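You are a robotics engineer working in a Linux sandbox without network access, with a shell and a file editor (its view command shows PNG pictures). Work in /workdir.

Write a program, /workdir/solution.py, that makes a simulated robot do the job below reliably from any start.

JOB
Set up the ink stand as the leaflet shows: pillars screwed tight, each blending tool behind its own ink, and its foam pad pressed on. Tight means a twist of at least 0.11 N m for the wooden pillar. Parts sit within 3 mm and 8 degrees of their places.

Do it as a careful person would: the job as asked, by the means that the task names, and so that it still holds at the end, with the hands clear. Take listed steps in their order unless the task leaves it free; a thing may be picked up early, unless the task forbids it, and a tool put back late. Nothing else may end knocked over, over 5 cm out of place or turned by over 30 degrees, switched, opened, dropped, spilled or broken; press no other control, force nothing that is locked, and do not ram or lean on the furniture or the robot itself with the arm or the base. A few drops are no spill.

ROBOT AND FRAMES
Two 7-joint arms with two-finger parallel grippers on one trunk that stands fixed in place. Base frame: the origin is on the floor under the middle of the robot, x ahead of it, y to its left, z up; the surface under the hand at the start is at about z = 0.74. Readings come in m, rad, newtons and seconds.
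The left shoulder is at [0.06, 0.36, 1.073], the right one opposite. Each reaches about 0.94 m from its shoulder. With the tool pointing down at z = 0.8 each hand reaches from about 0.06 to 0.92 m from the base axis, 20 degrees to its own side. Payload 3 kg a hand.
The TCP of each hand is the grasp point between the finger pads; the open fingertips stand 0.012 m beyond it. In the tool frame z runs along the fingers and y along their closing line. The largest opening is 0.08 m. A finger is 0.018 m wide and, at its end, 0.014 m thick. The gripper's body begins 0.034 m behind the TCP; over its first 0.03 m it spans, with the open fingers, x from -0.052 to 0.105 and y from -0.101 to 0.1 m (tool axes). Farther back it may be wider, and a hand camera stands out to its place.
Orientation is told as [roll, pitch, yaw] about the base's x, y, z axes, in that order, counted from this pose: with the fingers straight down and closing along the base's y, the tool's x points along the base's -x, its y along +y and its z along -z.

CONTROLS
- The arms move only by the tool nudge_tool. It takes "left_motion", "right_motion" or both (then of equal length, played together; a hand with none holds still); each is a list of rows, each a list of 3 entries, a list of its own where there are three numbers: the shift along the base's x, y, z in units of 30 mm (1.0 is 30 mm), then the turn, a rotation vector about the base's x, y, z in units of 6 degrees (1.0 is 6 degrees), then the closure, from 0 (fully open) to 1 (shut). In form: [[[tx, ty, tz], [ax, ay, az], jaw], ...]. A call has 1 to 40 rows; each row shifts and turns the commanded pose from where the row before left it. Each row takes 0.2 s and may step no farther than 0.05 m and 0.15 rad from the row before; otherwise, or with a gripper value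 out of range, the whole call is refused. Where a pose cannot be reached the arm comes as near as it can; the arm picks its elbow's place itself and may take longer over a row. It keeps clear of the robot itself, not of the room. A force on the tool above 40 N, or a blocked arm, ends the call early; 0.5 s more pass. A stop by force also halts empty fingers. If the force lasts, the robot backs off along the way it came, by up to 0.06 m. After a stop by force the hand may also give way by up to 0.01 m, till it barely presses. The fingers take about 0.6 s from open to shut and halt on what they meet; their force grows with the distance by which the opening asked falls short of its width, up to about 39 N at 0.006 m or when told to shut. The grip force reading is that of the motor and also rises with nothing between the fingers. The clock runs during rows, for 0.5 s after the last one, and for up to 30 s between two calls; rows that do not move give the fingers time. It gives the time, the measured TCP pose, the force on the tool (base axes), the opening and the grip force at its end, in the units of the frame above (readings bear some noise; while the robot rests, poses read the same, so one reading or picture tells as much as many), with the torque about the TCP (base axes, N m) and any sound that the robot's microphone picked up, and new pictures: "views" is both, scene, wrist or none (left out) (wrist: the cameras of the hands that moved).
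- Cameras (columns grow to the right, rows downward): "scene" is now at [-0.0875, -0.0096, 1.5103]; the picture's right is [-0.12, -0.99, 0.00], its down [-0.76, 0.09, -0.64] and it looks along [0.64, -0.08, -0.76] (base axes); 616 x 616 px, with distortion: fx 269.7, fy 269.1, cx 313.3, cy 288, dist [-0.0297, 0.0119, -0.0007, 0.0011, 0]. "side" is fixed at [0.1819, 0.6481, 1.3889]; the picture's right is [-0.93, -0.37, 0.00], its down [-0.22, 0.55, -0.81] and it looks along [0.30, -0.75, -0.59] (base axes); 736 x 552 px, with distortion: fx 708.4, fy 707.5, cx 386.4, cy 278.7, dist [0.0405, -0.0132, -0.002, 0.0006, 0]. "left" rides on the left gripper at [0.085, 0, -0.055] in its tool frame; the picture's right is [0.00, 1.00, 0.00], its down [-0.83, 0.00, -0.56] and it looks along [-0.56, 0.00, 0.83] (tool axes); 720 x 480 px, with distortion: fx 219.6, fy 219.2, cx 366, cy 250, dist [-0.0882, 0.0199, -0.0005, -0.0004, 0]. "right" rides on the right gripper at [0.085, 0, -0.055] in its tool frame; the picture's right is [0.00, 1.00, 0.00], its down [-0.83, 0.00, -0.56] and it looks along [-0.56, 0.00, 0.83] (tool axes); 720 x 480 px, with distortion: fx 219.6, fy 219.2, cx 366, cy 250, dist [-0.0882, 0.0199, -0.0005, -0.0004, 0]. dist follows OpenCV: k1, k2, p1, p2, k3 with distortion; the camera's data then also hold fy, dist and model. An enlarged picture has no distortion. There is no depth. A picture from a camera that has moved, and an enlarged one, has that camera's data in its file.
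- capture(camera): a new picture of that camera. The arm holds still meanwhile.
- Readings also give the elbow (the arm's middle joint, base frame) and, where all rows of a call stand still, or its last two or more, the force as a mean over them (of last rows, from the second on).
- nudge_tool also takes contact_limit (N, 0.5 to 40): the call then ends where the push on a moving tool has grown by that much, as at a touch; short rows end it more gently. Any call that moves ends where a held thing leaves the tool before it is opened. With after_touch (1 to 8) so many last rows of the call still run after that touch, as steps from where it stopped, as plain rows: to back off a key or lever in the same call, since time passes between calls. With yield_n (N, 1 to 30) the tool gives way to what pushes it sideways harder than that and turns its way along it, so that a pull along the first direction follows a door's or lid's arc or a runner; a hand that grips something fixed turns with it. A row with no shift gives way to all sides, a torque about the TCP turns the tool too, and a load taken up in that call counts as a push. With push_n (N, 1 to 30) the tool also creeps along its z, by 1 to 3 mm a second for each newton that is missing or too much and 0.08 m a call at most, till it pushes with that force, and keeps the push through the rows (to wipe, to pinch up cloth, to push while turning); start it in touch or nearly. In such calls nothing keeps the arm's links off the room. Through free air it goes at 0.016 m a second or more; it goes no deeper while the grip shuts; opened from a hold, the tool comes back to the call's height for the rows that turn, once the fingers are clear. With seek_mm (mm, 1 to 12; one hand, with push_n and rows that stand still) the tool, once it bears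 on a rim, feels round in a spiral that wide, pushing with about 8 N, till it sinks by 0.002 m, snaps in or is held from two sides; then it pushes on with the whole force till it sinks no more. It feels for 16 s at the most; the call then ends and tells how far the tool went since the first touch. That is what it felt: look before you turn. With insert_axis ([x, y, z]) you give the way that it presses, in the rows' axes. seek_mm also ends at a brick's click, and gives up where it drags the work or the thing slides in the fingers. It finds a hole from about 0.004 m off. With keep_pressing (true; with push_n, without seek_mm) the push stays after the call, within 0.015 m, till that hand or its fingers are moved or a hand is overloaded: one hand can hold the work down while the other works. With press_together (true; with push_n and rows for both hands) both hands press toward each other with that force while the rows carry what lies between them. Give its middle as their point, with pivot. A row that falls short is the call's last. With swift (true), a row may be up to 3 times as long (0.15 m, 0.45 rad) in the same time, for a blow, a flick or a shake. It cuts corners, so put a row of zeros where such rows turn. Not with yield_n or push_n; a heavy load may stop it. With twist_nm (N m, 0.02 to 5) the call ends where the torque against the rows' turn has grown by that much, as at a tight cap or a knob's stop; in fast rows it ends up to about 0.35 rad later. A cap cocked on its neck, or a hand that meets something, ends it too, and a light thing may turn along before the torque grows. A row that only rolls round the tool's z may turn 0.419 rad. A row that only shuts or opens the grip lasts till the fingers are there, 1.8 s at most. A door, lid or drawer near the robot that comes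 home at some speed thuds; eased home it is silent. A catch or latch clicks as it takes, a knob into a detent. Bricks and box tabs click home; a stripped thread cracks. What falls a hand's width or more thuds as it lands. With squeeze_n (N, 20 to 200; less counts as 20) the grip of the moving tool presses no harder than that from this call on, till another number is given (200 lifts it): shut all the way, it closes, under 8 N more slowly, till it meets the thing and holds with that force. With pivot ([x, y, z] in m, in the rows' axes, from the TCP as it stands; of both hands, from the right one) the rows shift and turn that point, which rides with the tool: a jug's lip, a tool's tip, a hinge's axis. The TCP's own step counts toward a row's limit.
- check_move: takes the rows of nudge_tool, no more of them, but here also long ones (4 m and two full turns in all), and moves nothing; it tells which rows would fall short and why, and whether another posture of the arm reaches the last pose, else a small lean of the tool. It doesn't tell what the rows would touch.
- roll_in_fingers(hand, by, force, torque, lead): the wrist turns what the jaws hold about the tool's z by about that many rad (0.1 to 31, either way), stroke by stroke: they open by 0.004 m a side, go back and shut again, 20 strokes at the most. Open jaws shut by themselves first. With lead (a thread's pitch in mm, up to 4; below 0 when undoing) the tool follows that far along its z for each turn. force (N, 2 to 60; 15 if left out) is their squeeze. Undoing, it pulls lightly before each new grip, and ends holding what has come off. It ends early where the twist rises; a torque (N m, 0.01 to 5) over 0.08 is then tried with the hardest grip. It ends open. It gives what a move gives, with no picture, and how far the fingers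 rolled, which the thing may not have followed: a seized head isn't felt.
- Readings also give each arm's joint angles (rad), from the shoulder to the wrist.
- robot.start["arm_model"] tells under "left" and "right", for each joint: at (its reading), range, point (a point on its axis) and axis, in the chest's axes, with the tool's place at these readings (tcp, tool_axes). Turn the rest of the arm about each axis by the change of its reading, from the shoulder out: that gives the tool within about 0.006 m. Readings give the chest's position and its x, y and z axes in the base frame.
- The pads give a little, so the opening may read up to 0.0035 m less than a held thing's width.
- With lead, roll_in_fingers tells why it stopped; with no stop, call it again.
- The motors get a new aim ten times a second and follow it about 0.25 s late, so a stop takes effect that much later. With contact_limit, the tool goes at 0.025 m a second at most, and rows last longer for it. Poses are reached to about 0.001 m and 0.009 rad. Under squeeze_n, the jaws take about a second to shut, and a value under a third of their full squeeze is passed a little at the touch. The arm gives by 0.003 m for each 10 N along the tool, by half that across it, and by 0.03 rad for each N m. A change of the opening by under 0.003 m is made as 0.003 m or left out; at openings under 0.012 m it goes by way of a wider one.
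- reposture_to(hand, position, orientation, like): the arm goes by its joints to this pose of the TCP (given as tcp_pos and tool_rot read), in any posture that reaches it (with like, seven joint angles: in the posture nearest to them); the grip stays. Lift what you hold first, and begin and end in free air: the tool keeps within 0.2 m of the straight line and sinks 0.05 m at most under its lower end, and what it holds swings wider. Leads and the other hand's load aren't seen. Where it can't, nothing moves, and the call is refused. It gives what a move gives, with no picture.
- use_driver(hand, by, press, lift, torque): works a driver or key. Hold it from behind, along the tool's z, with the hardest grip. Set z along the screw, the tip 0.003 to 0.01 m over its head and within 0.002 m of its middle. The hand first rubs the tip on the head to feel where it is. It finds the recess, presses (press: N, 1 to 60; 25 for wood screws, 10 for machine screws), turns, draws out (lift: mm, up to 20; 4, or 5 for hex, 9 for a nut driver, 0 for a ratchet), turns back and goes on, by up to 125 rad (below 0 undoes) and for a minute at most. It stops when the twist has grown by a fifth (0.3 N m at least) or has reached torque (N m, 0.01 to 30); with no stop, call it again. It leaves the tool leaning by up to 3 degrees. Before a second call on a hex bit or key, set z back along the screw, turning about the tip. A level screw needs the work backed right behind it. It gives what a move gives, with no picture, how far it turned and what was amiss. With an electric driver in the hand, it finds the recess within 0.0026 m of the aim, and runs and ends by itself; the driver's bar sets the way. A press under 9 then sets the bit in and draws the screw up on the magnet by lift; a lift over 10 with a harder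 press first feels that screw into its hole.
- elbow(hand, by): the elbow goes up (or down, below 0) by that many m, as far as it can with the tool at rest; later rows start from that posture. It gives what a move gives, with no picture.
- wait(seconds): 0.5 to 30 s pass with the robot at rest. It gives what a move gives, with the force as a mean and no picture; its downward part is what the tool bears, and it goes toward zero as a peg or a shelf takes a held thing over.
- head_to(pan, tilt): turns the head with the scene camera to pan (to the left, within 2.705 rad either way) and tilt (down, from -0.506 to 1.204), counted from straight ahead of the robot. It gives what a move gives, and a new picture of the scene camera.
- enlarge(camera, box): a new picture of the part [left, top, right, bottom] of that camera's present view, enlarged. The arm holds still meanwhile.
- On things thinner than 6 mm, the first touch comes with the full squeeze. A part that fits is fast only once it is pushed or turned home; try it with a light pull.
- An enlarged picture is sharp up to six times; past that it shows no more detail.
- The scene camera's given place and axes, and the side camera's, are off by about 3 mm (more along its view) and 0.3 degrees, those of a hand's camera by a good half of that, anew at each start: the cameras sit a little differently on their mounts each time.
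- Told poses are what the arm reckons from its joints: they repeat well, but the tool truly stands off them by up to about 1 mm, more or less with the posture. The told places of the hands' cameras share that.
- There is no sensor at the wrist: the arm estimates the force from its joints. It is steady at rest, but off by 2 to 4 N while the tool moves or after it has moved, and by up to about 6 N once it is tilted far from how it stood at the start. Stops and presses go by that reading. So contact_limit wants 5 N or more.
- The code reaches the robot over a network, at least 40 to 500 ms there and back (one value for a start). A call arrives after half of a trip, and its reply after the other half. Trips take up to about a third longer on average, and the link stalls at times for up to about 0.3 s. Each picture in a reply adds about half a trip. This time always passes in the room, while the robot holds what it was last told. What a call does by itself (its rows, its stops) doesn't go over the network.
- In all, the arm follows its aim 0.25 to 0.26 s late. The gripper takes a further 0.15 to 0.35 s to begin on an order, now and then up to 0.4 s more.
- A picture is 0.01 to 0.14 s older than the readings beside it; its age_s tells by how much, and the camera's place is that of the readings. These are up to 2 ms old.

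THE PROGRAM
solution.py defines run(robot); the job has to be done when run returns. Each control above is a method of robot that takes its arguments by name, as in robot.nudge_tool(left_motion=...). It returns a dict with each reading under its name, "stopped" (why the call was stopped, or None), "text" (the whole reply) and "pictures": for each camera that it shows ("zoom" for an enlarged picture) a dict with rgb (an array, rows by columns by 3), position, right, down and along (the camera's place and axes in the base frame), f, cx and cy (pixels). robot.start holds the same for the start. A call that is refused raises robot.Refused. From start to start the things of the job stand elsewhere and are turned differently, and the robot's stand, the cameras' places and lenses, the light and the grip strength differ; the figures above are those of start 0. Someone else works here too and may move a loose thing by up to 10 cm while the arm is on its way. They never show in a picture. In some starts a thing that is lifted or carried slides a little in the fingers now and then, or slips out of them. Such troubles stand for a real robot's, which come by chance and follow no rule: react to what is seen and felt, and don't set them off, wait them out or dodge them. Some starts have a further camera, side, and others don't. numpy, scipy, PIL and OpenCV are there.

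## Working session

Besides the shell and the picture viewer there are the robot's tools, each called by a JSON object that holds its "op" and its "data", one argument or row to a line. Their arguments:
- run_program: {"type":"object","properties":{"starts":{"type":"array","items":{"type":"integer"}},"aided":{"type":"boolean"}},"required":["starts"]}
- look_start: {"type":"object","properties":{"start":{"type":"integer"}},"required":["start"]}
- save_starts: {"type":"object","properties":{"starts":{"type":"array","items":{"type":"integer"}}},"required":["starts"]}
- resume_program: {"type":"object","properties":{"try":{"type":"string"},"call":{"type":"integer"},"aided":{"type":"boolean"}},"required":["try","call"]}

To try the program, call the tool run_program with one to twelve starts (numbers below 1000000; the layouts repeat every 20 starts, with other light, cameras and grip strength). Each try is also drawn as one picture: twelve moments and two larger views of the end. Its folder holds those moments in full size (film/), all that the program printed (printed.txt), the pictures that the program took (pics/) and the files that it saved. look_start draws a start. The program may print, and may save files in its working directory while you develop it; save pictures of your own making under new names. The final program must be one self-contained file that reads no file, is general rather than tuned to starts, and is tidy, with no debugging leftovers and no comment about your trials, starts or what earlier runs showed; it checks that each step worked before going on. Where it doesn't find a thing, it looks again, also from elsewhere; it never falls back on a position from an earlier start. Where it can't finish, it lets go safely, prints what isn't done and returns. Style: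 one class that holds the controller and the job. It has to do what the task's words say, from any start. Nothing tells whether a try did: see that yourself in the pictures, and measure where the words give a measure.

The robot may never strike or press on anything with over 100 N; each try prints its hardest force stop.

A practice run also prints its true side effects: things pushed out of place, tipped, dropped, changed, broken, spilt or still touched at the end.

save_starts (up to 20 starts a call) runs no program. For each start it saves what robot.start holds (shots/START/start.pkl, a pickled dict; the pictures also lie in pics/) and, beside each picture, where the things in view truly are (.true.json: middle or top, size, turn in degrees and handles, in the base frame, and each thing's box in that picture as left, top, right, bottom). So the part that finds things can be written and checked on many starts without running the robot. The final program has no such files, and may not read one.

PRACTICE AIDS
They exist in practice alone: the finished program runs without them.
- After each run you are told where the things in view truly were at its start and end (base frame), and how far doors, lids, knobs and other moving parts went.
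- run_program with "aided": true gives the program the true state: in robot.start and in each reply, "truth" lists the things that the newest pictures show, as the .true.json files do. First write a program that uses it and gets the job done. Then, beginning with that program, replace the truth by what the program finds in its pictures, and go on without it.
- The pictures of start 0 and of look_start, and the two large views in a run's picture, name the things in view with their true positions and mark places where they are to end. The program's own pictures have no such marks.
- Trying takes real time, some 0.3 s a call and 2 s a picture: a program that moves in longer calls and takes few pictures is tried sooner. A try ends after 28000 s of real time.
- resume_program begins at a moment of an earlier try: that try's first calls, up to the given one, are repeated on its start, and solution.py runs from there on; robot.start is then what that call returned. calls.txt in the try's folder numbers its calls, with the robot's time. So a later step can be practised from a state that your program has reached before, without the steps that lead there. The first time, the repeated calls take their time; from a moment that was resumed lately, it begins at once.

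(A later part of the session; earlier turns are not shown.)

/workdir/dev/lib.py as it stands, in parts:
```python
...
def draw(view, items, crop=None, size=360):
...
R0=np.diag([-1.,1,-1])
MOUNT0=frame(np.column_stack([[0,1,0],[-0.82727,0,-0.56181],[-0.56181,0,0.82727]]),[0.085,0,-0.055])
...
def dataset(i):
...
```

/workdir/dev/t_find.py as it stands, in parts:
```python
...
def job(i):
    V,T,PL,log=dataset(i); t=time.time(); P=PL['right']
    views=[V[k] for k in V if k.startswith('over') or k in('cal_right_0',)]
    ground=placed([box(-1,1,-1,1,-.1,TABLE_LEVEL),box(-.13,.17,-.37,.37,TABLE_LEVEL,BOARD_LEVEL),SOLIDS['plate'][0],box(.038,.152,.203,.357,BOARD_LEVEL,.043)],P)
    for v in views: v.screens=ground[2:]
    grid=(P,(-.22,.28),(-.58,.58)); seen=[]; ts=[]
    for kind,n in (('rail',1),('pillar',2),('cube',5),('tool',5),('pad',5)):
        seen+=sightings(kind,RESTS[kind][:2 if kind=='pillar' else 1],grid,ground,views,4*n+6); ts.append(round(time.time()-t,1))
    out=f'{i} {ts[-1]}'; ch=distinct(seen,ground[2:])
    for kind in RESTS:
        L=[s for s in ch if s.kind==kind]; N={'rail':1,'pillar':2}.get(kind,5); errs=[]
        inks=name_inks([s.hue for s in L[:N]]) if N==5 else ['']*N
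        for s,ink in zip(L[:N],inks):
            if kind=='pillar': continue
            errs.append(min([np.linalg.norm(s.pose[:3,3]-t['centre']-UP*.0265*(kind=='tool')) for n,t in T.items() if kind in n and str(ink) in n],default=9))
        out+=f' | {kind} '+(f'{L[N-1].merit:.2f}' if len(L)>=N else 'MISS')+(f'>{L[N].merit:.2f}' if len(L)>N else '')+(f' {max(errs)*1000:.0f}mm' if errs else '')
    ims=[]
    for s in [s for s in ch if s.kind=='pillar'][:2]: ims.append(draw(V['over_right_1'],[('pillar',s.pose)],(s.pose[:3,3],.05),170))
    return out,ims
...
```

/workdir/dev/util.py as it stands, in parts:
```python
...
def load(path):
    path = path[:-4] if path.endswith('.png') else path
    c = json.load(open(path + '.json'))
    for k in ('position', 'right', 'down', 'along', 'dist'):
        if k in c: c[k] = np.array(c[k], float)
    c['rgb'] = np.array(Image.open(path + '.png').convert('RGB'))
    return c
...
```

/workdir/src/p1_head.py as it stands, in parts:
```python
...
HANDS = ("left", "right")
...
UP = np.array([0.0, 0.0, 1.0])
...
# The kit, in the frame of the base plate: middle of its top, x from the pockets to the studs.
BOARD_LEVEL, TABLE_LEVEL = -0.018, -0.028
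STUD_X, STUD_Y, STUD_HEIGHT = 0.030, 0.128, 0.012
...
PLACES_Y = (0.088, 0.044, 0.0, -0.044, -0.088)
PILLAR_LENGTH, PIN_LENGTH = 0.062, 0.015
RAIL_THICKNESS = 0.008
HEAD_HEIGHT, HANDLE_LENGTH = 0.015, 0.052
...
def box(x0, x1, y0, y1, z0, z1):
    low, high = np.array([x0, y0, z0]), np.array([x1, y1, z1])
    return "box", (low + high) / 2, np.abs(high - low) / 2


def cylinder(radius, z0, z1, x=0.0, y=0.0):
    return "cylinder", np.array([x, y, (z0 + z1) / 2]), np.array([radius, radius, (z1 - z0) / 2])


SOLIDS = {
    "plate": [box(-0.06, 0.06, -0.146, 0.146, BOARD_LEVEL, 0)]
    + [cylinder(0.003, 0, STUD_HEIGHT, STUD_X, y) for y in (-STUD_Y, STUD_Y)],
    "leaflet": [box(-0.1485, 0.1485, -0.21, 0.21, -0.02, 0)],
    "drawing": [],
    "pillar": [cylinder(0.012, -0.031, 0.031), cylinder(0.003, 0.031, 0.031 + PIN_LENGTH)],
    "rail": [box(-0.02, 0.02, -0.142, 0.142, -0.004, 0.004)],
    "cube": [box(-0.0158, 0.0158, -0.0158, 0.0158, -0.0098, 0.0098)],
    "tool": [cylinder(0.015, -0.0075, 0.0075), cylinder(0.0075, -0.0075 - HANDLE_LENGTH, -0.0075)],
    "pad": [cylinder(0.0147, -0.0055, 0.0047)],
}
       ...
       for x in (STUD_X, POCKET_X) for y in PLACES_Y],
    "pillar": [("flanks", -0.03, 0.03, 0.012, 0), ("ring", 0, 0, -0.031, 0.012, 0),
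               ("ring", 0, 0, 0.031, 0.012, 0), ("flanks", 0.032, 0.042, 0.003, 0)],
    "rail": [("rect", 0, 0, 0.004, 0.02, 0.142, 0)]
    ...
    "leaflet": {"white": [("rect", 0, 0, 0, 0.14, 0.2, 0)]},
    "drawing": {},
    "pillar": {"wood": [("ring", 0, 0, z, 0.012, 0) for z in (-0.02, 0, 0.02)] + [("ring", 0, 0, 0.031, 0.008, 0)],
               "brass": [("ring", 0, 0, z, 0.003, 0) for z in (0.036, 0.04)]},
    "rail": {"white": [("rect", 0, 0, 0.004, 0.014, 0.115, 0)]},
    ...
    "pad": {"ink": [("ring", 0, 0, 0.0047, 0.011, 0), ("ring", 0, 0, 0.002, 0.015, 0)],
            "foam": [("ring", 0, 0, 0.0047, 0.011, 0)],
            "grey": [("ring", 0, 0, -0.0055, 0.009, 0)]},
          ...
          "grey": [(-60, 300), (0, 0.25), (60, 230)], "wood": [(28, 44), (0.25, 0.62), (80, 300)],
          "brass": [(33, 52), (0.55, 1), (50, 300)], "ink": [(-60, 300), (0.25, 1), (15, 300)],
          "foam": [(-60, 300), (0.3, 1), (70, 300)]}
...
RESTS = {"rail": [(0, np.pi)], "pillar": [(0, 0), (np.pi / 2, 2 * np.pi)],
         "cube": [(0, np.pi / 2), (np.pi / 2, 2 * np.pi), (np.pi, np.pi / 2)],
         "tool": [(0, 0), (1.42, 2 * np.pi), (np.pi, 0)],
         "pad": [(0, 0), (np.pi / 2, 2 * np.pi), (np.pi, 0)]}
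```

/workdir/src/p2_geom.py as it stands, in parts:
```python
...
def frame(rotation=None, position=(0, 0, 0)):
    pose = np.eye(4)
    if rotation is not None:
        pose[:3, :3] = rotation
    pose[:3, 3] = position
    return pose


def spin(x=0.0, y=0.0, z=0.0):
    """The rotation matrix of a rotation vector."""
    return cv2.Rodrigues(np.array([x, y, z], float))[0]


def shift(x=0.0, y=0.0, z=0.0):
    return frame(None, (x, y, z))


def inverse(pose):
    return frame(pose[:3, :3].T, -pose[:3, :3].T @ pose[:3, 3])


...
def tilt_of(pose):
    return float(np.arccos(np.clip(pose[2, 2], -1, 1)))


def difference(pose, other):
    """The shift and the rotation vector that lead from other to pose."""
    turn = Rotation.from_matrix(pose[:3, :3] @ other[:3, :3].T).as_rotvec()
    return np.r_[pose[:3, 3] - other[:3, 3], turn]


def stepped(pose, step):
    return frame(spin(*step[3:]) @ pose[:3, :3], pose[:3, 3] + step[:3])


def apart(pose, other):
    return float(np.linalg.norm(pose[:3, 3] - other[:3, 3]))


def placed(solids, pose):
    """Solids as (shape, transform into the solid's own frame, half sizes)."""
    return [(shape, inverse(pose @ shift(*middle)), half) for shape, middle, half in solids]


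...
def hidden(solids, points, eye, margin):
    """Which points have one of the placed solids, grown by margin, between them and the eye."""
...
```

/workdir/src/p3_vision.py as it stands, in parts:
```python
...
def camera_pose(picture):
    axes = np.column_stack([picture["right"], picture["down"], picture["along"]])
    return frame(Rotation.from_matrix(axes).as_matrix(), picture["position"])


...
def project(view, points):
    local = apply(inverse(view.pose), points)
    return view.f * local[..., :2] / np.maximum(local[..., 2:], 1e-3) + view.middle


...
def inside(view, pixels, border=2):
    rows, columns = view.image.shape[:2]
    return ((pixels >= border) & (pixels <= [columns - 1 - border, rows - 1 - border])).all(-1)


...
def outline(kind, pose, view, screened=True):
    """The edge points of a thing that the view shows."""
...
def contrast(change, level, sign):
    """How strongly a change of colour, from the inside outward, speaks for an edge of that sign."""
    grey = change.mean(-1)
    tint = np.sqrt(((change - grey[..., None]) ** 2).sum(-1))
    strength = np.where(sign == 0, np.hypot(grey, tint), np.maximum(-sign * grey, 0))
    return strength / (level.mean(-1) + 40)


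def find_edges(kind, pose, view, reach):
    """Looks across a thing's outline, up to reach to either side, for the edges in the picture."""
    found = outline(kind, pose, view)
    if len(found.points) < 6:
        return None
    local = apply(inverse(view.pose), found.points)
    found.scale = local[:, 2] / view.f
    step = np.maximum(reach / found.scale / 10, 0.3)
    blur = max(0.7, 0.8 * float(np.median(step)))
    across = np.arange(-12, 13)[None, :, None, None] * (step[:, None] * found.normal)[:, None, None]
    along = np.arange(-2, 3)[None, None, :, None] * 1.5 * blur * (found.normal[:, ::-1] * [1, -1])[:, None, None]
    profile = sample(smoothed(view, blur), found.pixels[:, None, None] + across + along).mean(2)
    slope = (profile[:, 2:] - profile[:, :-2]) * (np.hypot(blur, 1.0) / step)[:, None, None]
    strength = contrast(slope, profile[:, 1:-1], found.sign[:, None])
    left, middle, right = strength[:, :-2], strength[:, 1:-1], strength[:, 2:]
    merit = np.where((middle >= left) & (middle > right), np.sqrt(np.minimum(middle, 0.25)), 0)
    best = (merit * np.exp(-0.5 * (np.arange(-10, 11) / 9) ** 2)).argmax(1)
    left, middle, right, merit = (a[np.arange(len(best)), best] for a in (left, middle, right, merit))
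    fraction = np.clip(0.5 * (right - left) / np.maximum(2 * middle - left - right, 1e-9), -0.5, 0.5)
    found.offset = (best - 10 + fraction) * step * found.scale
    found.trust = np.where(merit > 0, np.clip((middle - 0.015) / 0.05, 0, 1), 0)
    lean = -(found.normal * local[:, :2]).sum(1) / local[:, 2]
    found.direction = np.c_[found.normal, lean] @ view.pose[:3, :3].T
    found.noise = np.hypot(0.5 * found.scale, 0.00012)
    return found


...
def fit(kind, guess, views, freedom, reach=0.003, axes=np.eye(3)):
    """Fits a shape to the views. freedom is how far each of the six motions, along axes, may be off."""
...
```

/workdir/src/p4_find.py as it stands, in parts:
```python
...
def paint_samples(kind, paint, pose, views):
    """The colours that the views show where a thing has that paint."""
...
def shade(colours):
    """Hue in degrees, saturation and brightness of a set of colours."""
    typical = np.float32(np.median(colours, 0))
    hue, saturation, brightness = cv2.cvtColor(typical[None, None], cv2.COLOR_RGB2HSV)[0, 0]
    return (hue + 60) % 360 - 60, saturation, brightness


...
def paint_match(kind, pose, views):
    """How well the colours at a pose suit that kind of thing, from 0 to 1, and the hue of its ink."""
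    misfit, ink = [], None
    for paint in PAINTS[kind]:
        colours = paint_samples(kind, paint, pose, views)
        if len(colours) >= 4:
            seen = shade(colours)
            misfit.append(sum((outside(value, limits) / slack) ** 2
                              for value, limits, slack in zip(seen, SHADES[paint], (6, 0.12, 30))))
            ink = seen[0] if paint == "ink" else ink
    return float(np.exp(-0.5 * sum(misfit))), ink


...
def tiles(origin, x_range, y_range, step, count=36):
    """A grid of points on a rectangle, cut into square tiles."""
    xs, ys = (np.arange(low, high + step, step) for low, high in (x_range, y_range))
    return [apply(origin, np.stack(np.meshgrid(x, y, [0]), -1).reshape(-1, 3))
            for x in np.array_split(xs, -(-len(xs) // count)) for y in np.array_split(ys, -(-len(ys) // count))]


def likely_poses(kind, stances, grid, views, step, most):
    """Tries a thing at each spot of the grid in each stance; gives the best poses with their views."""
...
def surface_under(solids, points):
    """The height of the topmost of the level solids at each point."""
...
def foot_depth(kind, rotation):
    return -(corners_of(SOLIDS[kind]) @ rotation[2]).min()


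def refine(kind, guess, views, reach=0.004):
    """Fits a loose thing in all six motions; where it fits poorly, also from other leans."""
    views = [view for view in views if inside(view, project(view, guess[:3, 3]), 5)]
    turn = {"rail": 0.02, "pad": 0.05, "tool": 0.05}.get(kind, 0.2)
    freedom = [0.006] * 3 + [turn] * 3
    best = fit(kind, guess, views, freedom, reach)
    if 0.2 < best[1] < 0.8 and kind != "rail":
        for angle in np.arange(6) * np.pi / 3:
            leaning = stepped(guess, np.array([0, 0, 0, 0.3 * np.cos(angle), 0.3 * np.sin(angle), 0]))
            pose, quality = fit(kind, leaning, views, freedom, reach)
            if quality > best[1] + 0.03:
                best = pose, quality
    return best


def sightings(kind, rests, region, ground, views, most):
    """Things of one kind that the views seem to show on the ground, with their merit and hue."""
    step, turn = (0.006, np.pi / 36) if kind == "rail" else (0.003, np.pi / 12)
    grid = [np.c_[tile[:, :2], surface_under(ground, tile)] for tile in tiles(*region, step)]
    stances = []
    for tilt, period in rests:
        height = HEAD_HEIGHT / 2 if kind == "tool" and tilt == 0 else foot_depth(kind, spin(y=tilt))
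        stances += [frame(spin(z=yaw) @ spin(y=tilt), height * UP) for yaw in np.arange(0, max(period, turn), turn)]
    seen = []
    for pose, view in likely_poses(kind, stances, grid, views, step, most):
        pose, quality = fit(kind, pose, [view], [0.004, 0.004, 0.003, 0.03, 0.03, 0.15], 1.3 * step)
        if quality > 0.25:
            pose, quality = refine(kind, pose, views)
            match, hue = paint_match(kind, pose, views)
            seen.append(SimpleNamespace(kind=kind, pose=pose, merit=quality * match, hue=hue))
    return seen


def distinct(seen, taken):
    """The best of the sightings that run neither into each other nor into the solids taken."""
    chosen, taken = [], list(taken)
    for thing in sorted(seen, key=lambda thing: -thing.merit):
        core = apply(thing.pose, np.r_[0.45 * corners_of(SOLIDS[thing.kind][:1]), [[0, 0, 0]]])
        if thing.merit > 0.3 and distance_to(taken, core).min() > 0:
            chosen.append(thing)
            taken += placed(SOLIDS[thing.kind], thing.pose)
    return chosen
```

View /workdir/pics/m.png

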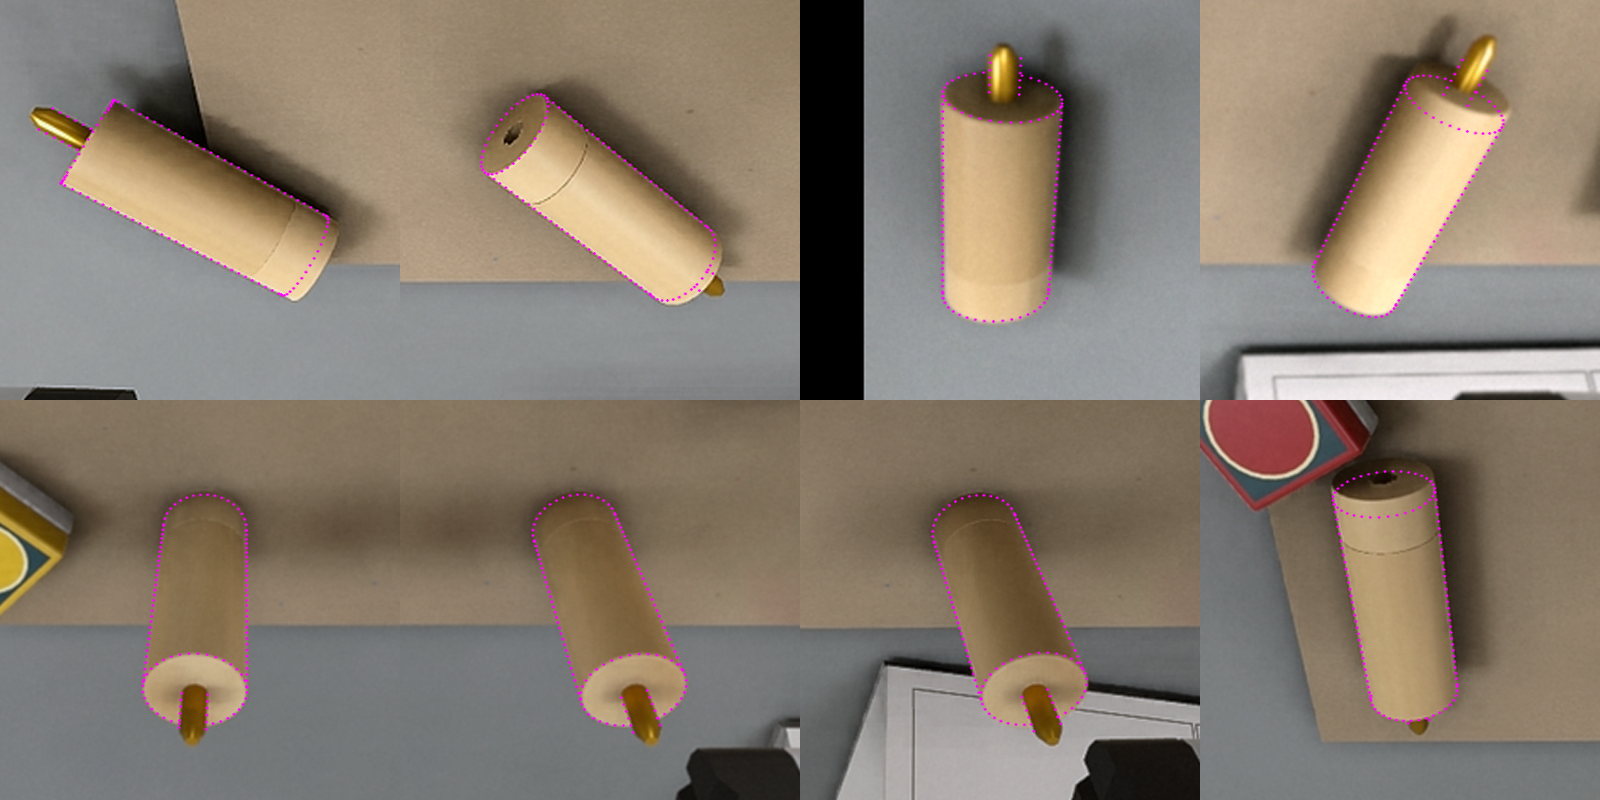

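```bash
cd /workdir && export OMP_NUM_THREADS=1 OPENBLAS_NUM_THREADS=1; python - <<'E'
s=open('src/p1_head.py').read()
s=s.replace("PILLAR_LENGTH, PIN_LENGTH = 0.062, 0.015","PILLAR_LENGTH, PIN_LENGTH = 0.065, 0.015")
s=s.replace("[cylinder(0.012, -0.031, 0.031), cylinder(0.003, 0.031, 0.031 + PIN_LENGTH)]","[cylinder(0.012, -0.0325, 0.0325), cylinder(0.0028, 0.0325, 0.0325 + PIN_LENGTH)]")
s=s.replace('''[("flanks", -0.03, 0.03, 0.012, 0), ("ring", 0, 0, -0.031, 0.012, 0),
               ("ring", 0, 0, 0.031, 0.012, 0), ("flanks", 0.032, 0.042, 0.003, 0)]''','''[("flanks", -0.031, 0.031, 0.012, 0), ("ring", 0, 0, -0.0325, 0.012, 0),
               ("ring", 0, 0, 0.0325, 0.012, 0), ("flanks", 0.0335, 0.0435, 0.0028, 0)]''')
s=s.replace('("ring", 0, 0, 0.031, 0.008, 0)','("ring", 0, 0, 0.0325, 0.008, 0)').replace('[("ring", 0, 0, z, 0.003, 0) for z in (0.036, 0.04)]','[("ring", 0, 0, z, 0.0028, 0) for z in (0.037, 0.04, 0.042, 0.044)]')
s=s.replace('''"foam": [("ring", 0, 0, 0.0047, 0.011, 0)]''','''"foam": [("ring", 0, 0, 0.0047, 0.012, 0)]''')
open('src/p1_head.py','w').write(s)
s=open('src/p3_vision.py').read()
a=s.index('    grey = change.mean(-1)'); b=s.index('def find_edges')
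s=s[:a]+'''    third = np.full(3, 1 / 3, np.float32)
    grey = change @ third
    strength = np.where(sign == 0, np.sqrt(np.abs(3 * (change ** 2 @ third) - 2 * grey ** 2)), -sign * grey)
    return np.maximum(strength, 0) / (level @ third + 40)


'''+s[b:]
open('src/p3_vision.py','w').write(s)
s=open('src/p4_find.py').read()
s=s.replace('''            pose, quality = refine(kind, pose, views)
            match, hue = paint_match(kind, pose, views)
            seen.append(SimpleNamespace(kind=kind, pose=pose, merit=quality * match, hue=hue))
''','''            seen.append(sighting(kind, pose, views))
''')
s=s.replace('''def refine(kind, guess, views, reach=0.004):
    """Fits a loose thing in all six motions; where it fits poorly, also from other leans."""''','''def sighting(kind, guess, views, reach=0.004):
    """Fits a loose thing in all six motions; where it fits poorly, also from other leans."""''')
a=s.index('    best = fit(kind, guess, views, freedom, reach)'); b=s.index('def sightings')
s=s[:a]+'''
    def attempt(start):
        pose, quality = fit(kind, start, views, freedom, reach)
        match, hue = paint_match(kind, pose, views)
        return SimpleNamespace(kind=kind, pose=pose, merit=quality * match, hue=hue)

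    best = attempt(guess)
    starts = [best.pose @ frame(spin(x=np.pi))] if kind == "pillar" else []
    if 0.25 < best.merit < 0.8 and kind != "rail":
        starts += [frame(spin(0.3 * np.cos(a), 0.3 * np.sin(a)) @ guess[:3, :3], guess[:3, 3])
                   for a in np.arange(5) * 0.4 * np.pi]
    for other in map(attempt, starts):
        best = other if other.merit > best.merit + 0.02 else best
    return best


'''+s[b:]
s=s.replace("(6, 0.12, 30)","(6, 0.1, 25)")
s=s.replace("        if quality > 0.25:\n","        if quality > 0.25 and not any(s.merit > 0.85 and apart(s.pose, pose) < 0.02 for s in seen):\n")
s=s.replace("key=lambda thing: -thing.merit)","key=lambda thing: 0.15 * (thing.kind == \"pad\") - thing.merit)")
open('src/p4_find.py','w').write(s)
s=open('dev/t_find.py').read()
s=s.replace("    for s in [s for s in ch if s.kind=='pillar'][:2]: ims.append(draw(V['over_right_1'],[('pillar',s.pose)],(s.pose[:3,3],.05),170))","""    for kind in RESTS:
        N={'rail':1,'pillar':2}.get(kind,5)
        for k,s in enumerate([s for s in ch if s.kind==kind]):
            if (k<N and s.merit<.72) or (k>=N and s.merit>.55):
                v=min(views,key=lambda v:apart(v.pose,s.pose)+9*(not inside(v,project(v,s.pose[:3,3]),10))); im=draw(v,[(kind,s.pose)],(s.pose[:3,3],.05),150); cv2.putText(im,f'{i} {kind}{k} {s.merit:.2f}',(2,12),0,.45,(0,0,255),1); ims.append(im)""")
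open('dev/t_find.py','w').write(s)
E
python dev/t_find.py $(seq 0 19)
```

```text
0 25.9 | rail 0.95>0.41 1mm | pillar 0.96>0.40 | cube 0.93 1mm | tool 0.89>0.59 2mm | pad 0.88>0.77 3mm
1 25.0 | rail 0.86>0.60 3mm | pillar 0.89>0.74 | cube 0.86 2mm | tool 0.94 2mm | pad 0.87 3mm
2 29.7 | rail 0.87>0.39 1mm | pillar 0.90>0.66 | cube 0.80 2mm | tool 0.89 2mm | pad 0.86>0.57 2mm
3 26.5 | rail 0.86>0.35 1mm | pillar 0.69>0.35 | cube 0.75 4mm | tool MISS 4mm | pad 0.83>0.62 2mm
4 27.8 | rail 0.85>0.35 2mm | pillar 0.96>0.67 | cube 0.67 5mm | tool 0.88 3mm | pad 0.86 2mm
5 27.3 | rail 0.94>0.48 1mm | pillar 0.87>0.56 | cube 0.85 3mm | tool 0.88 9000mm | pad 0.86 3mm
6 28.6 | rail 0.95>0.49 1mm | pillar 0.70>0.52 | cube 0.89 1mm | tool 0.85 9000mm | pad 0.85>0.71 2mm
7 26.6 | rail 0.89>0.39 2mm | pillar 0.67>0.61 | cube 0.82 1mm | tool 0.86 4mm | pad 0.86>0.73 2mm
8 26.0 | rail 0.89>0.44 1mm | pillar 0.90>0.59 | cube 0.80 2mm | tool 0.90 1mm | pad 0.89 3mm
9 26.9 | rail 0.92>0.49 1mm | pillar 0.91>0.73 | cube 0.86 2mm | tool 0.91 2mm | pad 0.90>0.53 2mm
10 28.3 | rail 0.67>0.47 4mm | pillar 0.85>0.69 | cube 0.80 2mm | tool 0.90 3mm | pad 0.85 3mm
11 27.7 | rail 0.95>0.36 1mm | pillar 0.94>0.72 | cube 0.86 2mm | tool 0.86>0.39 2mm | pad 0.86>0.40 3mm
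12 28.8 | rail 0.93>0.49 0mm | pillar 0.93>0.72 | cube 0.84 2mm | tool 0.89 2mm | pad 0.86 3mm
13 28.5 | rail 0.89>0.32 1mm | pillar 0.91>0.69 | cube 0.90 2mm | tool 0.87 2mm | pad 0.82>0.74 3mm
14 27.7 | rail 0.88 1mm | pillar 0.92>0.67 | cube 0.88 2mm | tool 0.86>0.63 2mm | pad 0.82>0.58 4mm
15 26.0 | rail 0.91>0.61 1mm | pillar 0.65>0.57 | cube 0.82 1mm | tool 0.81 5mm | pad 0.83>0.70 2mm
16 28.2 | rail 0.94>0.37 1mm | pillar 0.87>0.68 | cube 0.74 5mm | tool 0.85 3mm | pad 0.85 4mm
17 28.4 | rail 0.92>0.63 2mm | pillar 0.55>0.52 | cube 0.79 5mm | tool 0.89 2mm | pad 0.88>0.75 3mm
18 27.8 | rail 0.95>0.41 1mm | pillar 0.93>0.65 | cube 0.86 1mm | tool 0.84 3mm | pad 0.87>0.68 2mm
19 28.4 | rail 0.91>0.40 1mm | pillar 0.90>0.64 | cube 0.82 3mm | tool 0.91>0.52 1mm | pad 0.89>0.36 3mm
```

View /workdir/pics/m.png

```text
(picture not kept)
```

```bash
cd /workdir && export OMP_NUM_THREADS=1 OPENBLAS_NUM_THREADS=1; cat > /tmp/b.py <<'E'
import sys,time; sys.path.insert(0,'dev')
from lib import *
import lib
cv2.setNumThreads(1)
ims=[]
SHADES['brass']=[(-60,300),(0,1),(0,300)]
def job(i):
    V,T,PL,log=dataset(i); P=PL['right']
    views=[V[k] for k in V if k.startswith('over_right')]
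    ground=placed([box(-1,1,-1,1,-.1,TABLE_LEVEL),box(-.13,.17,-.37,.37,TABLE_LEVEL,BOARD_LEVEL),SOLIDS['plate'][0]],P)
    seen=distinct(sightings('pillar',RESTS['pillar'],(P,(0,.22),(-.5,-.14)),ground,views,10),[])[:2]
    for s in seen:
        print(i,round(s.merit,2),round(np.degrees(tilt_of(s.pose))),[(len(c),np.round(shade(c),2).tolist()) for pose in (s.pose,s.pose@frame(spin(x=np.pi))) for c in [paint_samples('pillar','brass',pose,views[:2])] if len(c)])
for i in (3,6,7,15,17): job(i)
for i in (3,5,6):
    V,T,PL,log=dataset(i); views=[V[k] for k in V if k.startswith('over_left')]
    for n,t in T.items():
        if 'tool' in n:
            s=sighting('tool',shift(*t['centre'])@shift(z=.0265),views); print(i,n,round(s.merit,2),[(len(c),[round(float(x),2) for x in shade(c)]) for p in('ink','black') for c in [paint_samples('tool',p,s.pose,views)] if len(c)])
E
python /tmp/b.py | sed 's/\(\.[0-9][0-9]\)[0-9]*/\1/g' | cut -c1-200
```

```text
3 0.95 0 [(24, [35.38, 0.87, 109.87])]
3 0.94 89 [(34, [35.65, 0.47, 110.19]), (36, [34.88, 0.28, 111.18])]
6 0.96 92 [(32, [40.79, 0.72, 129.96]), (26, [57.59, 0.03, 123.13])]
6 0.88 95 [(28, [44.56, 0.34, 120.41]), (32, [33.50, 0.40, 65.81])]
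7 0.94 0 [(22, [35.5, 0.81, 131.38])]
7 0.93 88 [(31, [41.59, 0.43, 157.36]), (36, [33.47, 0.34, 102.41])]
15 0.96 88 [(32, [38.49, 0.67, 130.66]), (36, [32.47, 0.31, 106.69])]
15 0.94 92 [(36, [36.11, 0.51, 147.25]), (36, [30.90, 0.17, 137.63])]
17 0.93 92 [(36, [41.43, 0.56, 151.86]), (30, [135.38, 0.01, 105.29])]
17 0.91 89 [(28, [36.36, 0.46, 114.62]), (32, [33.95, 0.30, 117.01])]
3 brown blending tool 0.88 [(6, [27.22, 0.8, 34.43]), (36, [271.78, 0.03, 42.92])]
3 blue blending tool 0.82 [(30, [251.06, 0.25, 35.43]), (43, [262.64, 0.05, 46.8])]
3 green blending tool 0.84 [(26, [56.07, 0.61, 40.73]), (41, [250.66, 0.06, 54.14])]
3 red blending tool 0.86 [(11, [9.87, 0.73, 97.55]), (39, [249.86, 0.06, 54.22])]
3 yellow blending tool 0.81 [(36, [33.04, 0.14, 45.23])]
5 brown blending tool 0.82 [(10, [32.91, 0.46, 95.47]), (38, [-14.48, 0.05, 48.03])]
5 blue blending tool 0.89 [(30, [265.93, 0.31, 33.69]), (44, [-12.27, 0.05, 44.8])]
5 green blending tool 0.9 [(28, [60.76, 0.77, 31.49]), (43, [-55.03, 0.04, 51.91])]
5 red blending tool 0.92 [(11, [13.25, 0.79, 85.34]), (39, [291.56, 0.04, 51.99])]
5 yellow blending tool 0.85 [(32, [38.82, 0.92, 92.0]), (43, [-43.84, 0.04, 53.43])]
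6 brown blending tool 0.91 [(36, [4.61, 0.05, 41.76])]
6 blue blending tool 0.8 [(30, [265.85, 0.21, 31.11]), (44, [-39.1, 0.04, 42.76])]
6 green blending tool 0.91 [(26, [69.18, 0.75, 35.11]), (42, [275.55, 0.04, 46.78])]
6 red blending tool 0.91 [(12, [13.11, 0.79, 87.12]), (39, [279.35, 0.04, 46.85])]
6 yellow blending tool 0.86 [(30, [41.0, 0.91, 93.77]), (43, [273.0, 0.05, 47.11])]
```

```bash
cd /workdir && export OMP_NUM_THREADS=1 OPENBLAS_NUM_THREADS=1; python - <<'E'
s=open('src/p1_head.py').read()
s=s.replace('"brass": [(33, 52), (0.55, 1), (50, 300)], "ink": [(-60, 300), (0.25, 1), (15, 300)]','"brass": [(33, 52), (0.45, 1), (80, 300)], "ink": [(-60, 300), (0.22, 1), (15, 300)]')
s=s.replace('for z in (0.037, 0.04, 0.042, 0.044)]}','for z in (0.037, 0.04, 0.042, 0.044)]\n               + [("ring", 0, 0, 0.0475, 0.001, 0)]}')
s=s.replace("BOARD_LEVEL, TABLE_LEVEL = -0.018, -0.028","TABLE_LEVEL, BOARD_LEVEL, RACK_LEVEL, LEAFLET_LEVEL = -0.028, -0.018, 0.044, 0.102")
s=s.replace('''    "drawing": [],
''','''    "drawing": [],
    "board": [box(-0.13, 0.17, -0.37, 0.37, TABLE_LEVEL, BOARD_LEVEL), box(-0.6, 0.8, -1, 1, -0.1, TABLE_LEVEL)]
    + [box(0.103, 0.157, y - 0.008, y + 0.008, BOARD_LEVEL, -0.003) for y in (-0.06, 0.06)]
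    + [box(0.034 * i, 0.068 * i, 0.122 * j, 0.155 * j, BOARD_LEVEL, -0.004) for i in (-1, 1) for j in (-1, 1)],
    "rack": [box(-0.057, 0.057, -0.077, 0.077, BOARD_LEVEL - RACK_LEVEL, 0)],
''')
s=s.replace('''    "pillar": [("flanks"''','''    "rack": [("rect", 0, 0, 0, 0.057, 0.077, 1)],
    "pillar": [("flanks"''')
s=s.replace('''    "drawing": {},
''','''    "drawing": {},
    "rack": {"wood": [("rect", 0, 0, 0, 0.05, 0.07, 0)]},
''')
open('src/p1_head.py','w').write(s)
s=open('src/p4_find.py').read()
a=s.index('def sighting(');
s=s[:a]+'''def brassiness(pose, views):
    colours = paint_samples("pillar", "brass", pose, views)
    return np.mean((colours[:, 1] - colours[:, 2]) / (colours[:, 0] + 40)) if len(colours) >= 4 else 0.22


def judged(kind, guess, views, freedom, reach=0.004, axes=np.eye(3)):
    """A fitted thing with the hue of its ink and its merit: how well edges and colours agree."""
    pose, quality = fit(kind, guess, views, freedom, reach, axes)
    match, hue = paint_match(kind, pose, views)
    return SimpleNamespace(kind=kind, pose=pose, merit=quality * match, hue=hue, seat=None)


def best_of(first, others):
    for other in others:
        first = other if other.merit > first.merit + 0.02 else first
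    return first


def sighting(kind, guess, views):
    """Fits a loose thing in all six motions; where it fits poorly, also from other leans."""
    views = [view for view in views if inside(view, project(view, guess[:3, 3]), 5)]
    freedom = [0.006] * 3 + [{"rail": 0.02, "pad": 0.05, "tool": 0.05}.get(kind, 0.2)] * 3
    best = judged(kind, guess, views, freedom)
    if kind == "pillar" and tilt_of(best.pose) > 0.8:
        reverse = best.pose @ frame(spin(x=np.pi))
        if brassiness(reverse, views) > brassiness(best.pose, views):
            guess, best = reverse, judged(kind, reverse, views, freedom)
    if 0.25 < best.merit < 0.78 and kind != "rail":
        leans = [np.array([0, 0, 0, 0.3 * np.cos(a), 0.3 * np.sin(a), 0]) for a in np.arange(5) * 0.4 * np.pi]
        best = best_of(best, (judged(kind, stepped(guess, lean), views, freedom) for lean in leans))
    return best


def sightings(kind, rests, region, ground, views, most):
    """Things of one kind that the views seem to show on the ground."""
    step, turn = (0.006, np.pi / 36) if kind == "rail" else (0.003, np.pi / 12)
    grid = [np.c_[tile[:, :2], surface_under(ground, tile)] for tile in tiles(*region, step)]
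    stances = []
    for tilt, period in rests:
        height = HEAD_HEIGHT / 2 if kind == "tool" and tilt == 0 else foot_depth(kind, spin(y=tilt))
        stances += [frame(spin(z=yaw) @ spin(y=tilt), height * UP) for yaw in np.arange(0, max(period, turn), turn)]
    seen = []
    for pose, view in likely_poses(kind, stances, grid, views, step, most):
        pose, quality = fit(kind, pose, [view], [0.004, 0.004, 0.003, 0.03, 0.03, 0.15], 1.3 * step)
        if quality > 0.25 and not any(thing.merit > 0.85 and apart(thing.pose, pose) < 0.02 for thing in seen):
            seen.append(sighting(kind, pose, views))
    return seen


def overlap(thing, solids, views):
    """The least share of a thing's outline that lies before or behind the solids in any view."""
    shares = []
    for view in views:
        points, eye = outline(thing.kind, thing.pose, view).points, view.pose[:3, 3]
        if len(points) > 20:
            shares.append(hidden(solids, 2 * points - eye, eye, 0.0015).mean())
    return min(shares, default=1.0)


def distinct(seen, views):
    """The best sightings, less those that only borrow the edges of a better one."""
    chosen, solids = [], []
    for thing in sorted(seen, key=lambda thing: 0.15 * (thing.kind == "pad") - thing.merit):
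        if thing.merit > 0.55 and overlap(thing, solids, views) < 0.3:
            chosen.append(thing)
            solids += placed(SOLIDS[thing.kind][:1], thing.pose)
    return chosen
'''
open('src/p4_find.py','w').write(s)
s=open('dev/t_find.py').read()
s=s.replace("distinct(seen,ground[2:])","distinct(seen,views)")
open('dev/t_find.py','w').write(s)
E
python dev/t_find.py $(seq 0 19); python - <<'E'
import sys; sys.path.insert(0,'/workdir/dev')
from lib import *
D=[]
for i in range(20):
    s=pickle.load(open(f'/workdir/shots/{i}/start.pkl','rb'))
    for h in HANDS:
        t=frame(Rotation.from_euler('xyz',s[h+'_tool_rot']).as_matrix()@R0,s[h+'_tcp_pos'])
        D.append(difference(inverse(t)@camera_pose(s['pictures'][h]),MOUNT0))
print(np.abs(D).max(0), s['pictures']['left'].keys())
E
```

```text
0 25.3 | rail 0.95 1mm | pillar 0.95 | cube 0.82 2mm | tool 0.89>0.59 2mm | pad 0.88 3mm
1 23.0 | rail 0.86>0.60 3mm | pillar 0.89 | cube 0.86 2mm | tool 0.94>0.73 2mm | pad 0.87 3mm
2 27.1 | rail 0.87 1mm | pillar 0.90 | cube 0.80>0.60 2mm | tool 0.89>0.78 2mm | pad 0.86 2mm
3 24.2 | rail 0.86 1mm | pillar 0.89 | cube 0.75 4mm | tool 0.81 9000mm | pad 0.83>0.62 2mm
4 29.2 | rail 0.85 2mm | pillar 0.76 | cube 0.67 5mm | tool 0.88 3mm | pad 0.86 2mm
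5 26.7 | rail 0.94 1mm | pillar 0.91 | cube 0.81 7mm | tool 0.88 9000mm | pad 0.86 3mm
6 30.4 | rail 0.95 1mm | pillar 0.72 | cube 0.89>0.62 1mm | tool 0.91 9000mm | pad 0.85 2mm
7 26.9 | rail 0.89 2mm | pillar 0.91 | cube 0.82 1mm | tool 0.86>0.79 4mm | pad 0.86>0.67 2mm
8 26.3 | rail 0.89 1mm | pillar 0.75 | cube 0.80 2mm | tool 0.90>0.60 1mm | pad 0.89 3mm
9 27.6 | rail 0.92 1mm | pillar 0.91 | cube 0.86 2mm | tool 0.91 2mm | pad 0.90 2mm
10 26.2 | rail 0.67 4mm | pillar 0.85 | cube 0.80 2mm | tool 0.90>0.78 3mm | pad 0.85 3mm
11 26.8 | rail 0.95 1mm | pillar 0.94 | cube 0.86 2mm | tool 0.86>0.68 2mm | pad 0.86 3mm
12 25.6 | rail 0.93 0mm | pillar 0.93>0.59 | cube 0.84 2mm | tool 0.89>0.72 2mm | pad 0.86 3mm
13 25.7 | rail 0.89 1mm | pillar 0.91 | cube 0.90>0.61 2mm | tool 0.87>0.80 2mm | pad 0.82 3mm
14 22.5 | rail 0.88 1mm | pillar 0.92>0.56 | cube 0.88 2mm | tool 0.86>0.80 2mm | pad 0.82>0.58 4mm
15 22.8 | rail 0.91>0.61 1mm | pillar 0.93 | cube 0.82 1mm | tool 0.81 5mm | pad 0.83>0.71 2mm
16 24.3 | rail 0.94 1mm | pillar 0.94 | cube 0.74 5mm | tool 0.85 3mm | pad 0.85 4mm
17 24.8 | rail 0.92>0.63 2mm | pillar 0.87 | cube 0.79>0.61 5mm | tool 0.89 2mm | pad 0.88 3mm
18 24.0 | rail 0.95 1mm | pillar 0.94 | cube 0.86 1mm | tool 0.89 3mm | pad 0.87 2mm
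19 24.7 | rail 0.91 1mm | pillar 0.90 | cube 0.82 3mm | tool 0.91>0.69 1mm | pad 0.89>0.65 3mm
[0.0016 0.0019 0.0013 0.0018 0.0024 0.0031] dict_keys(['position', 'right', 'down', 'along', 'f', 'cx', 'cy', 'fy', 'dist', 'model', 'age_s', 'rgb'])
```

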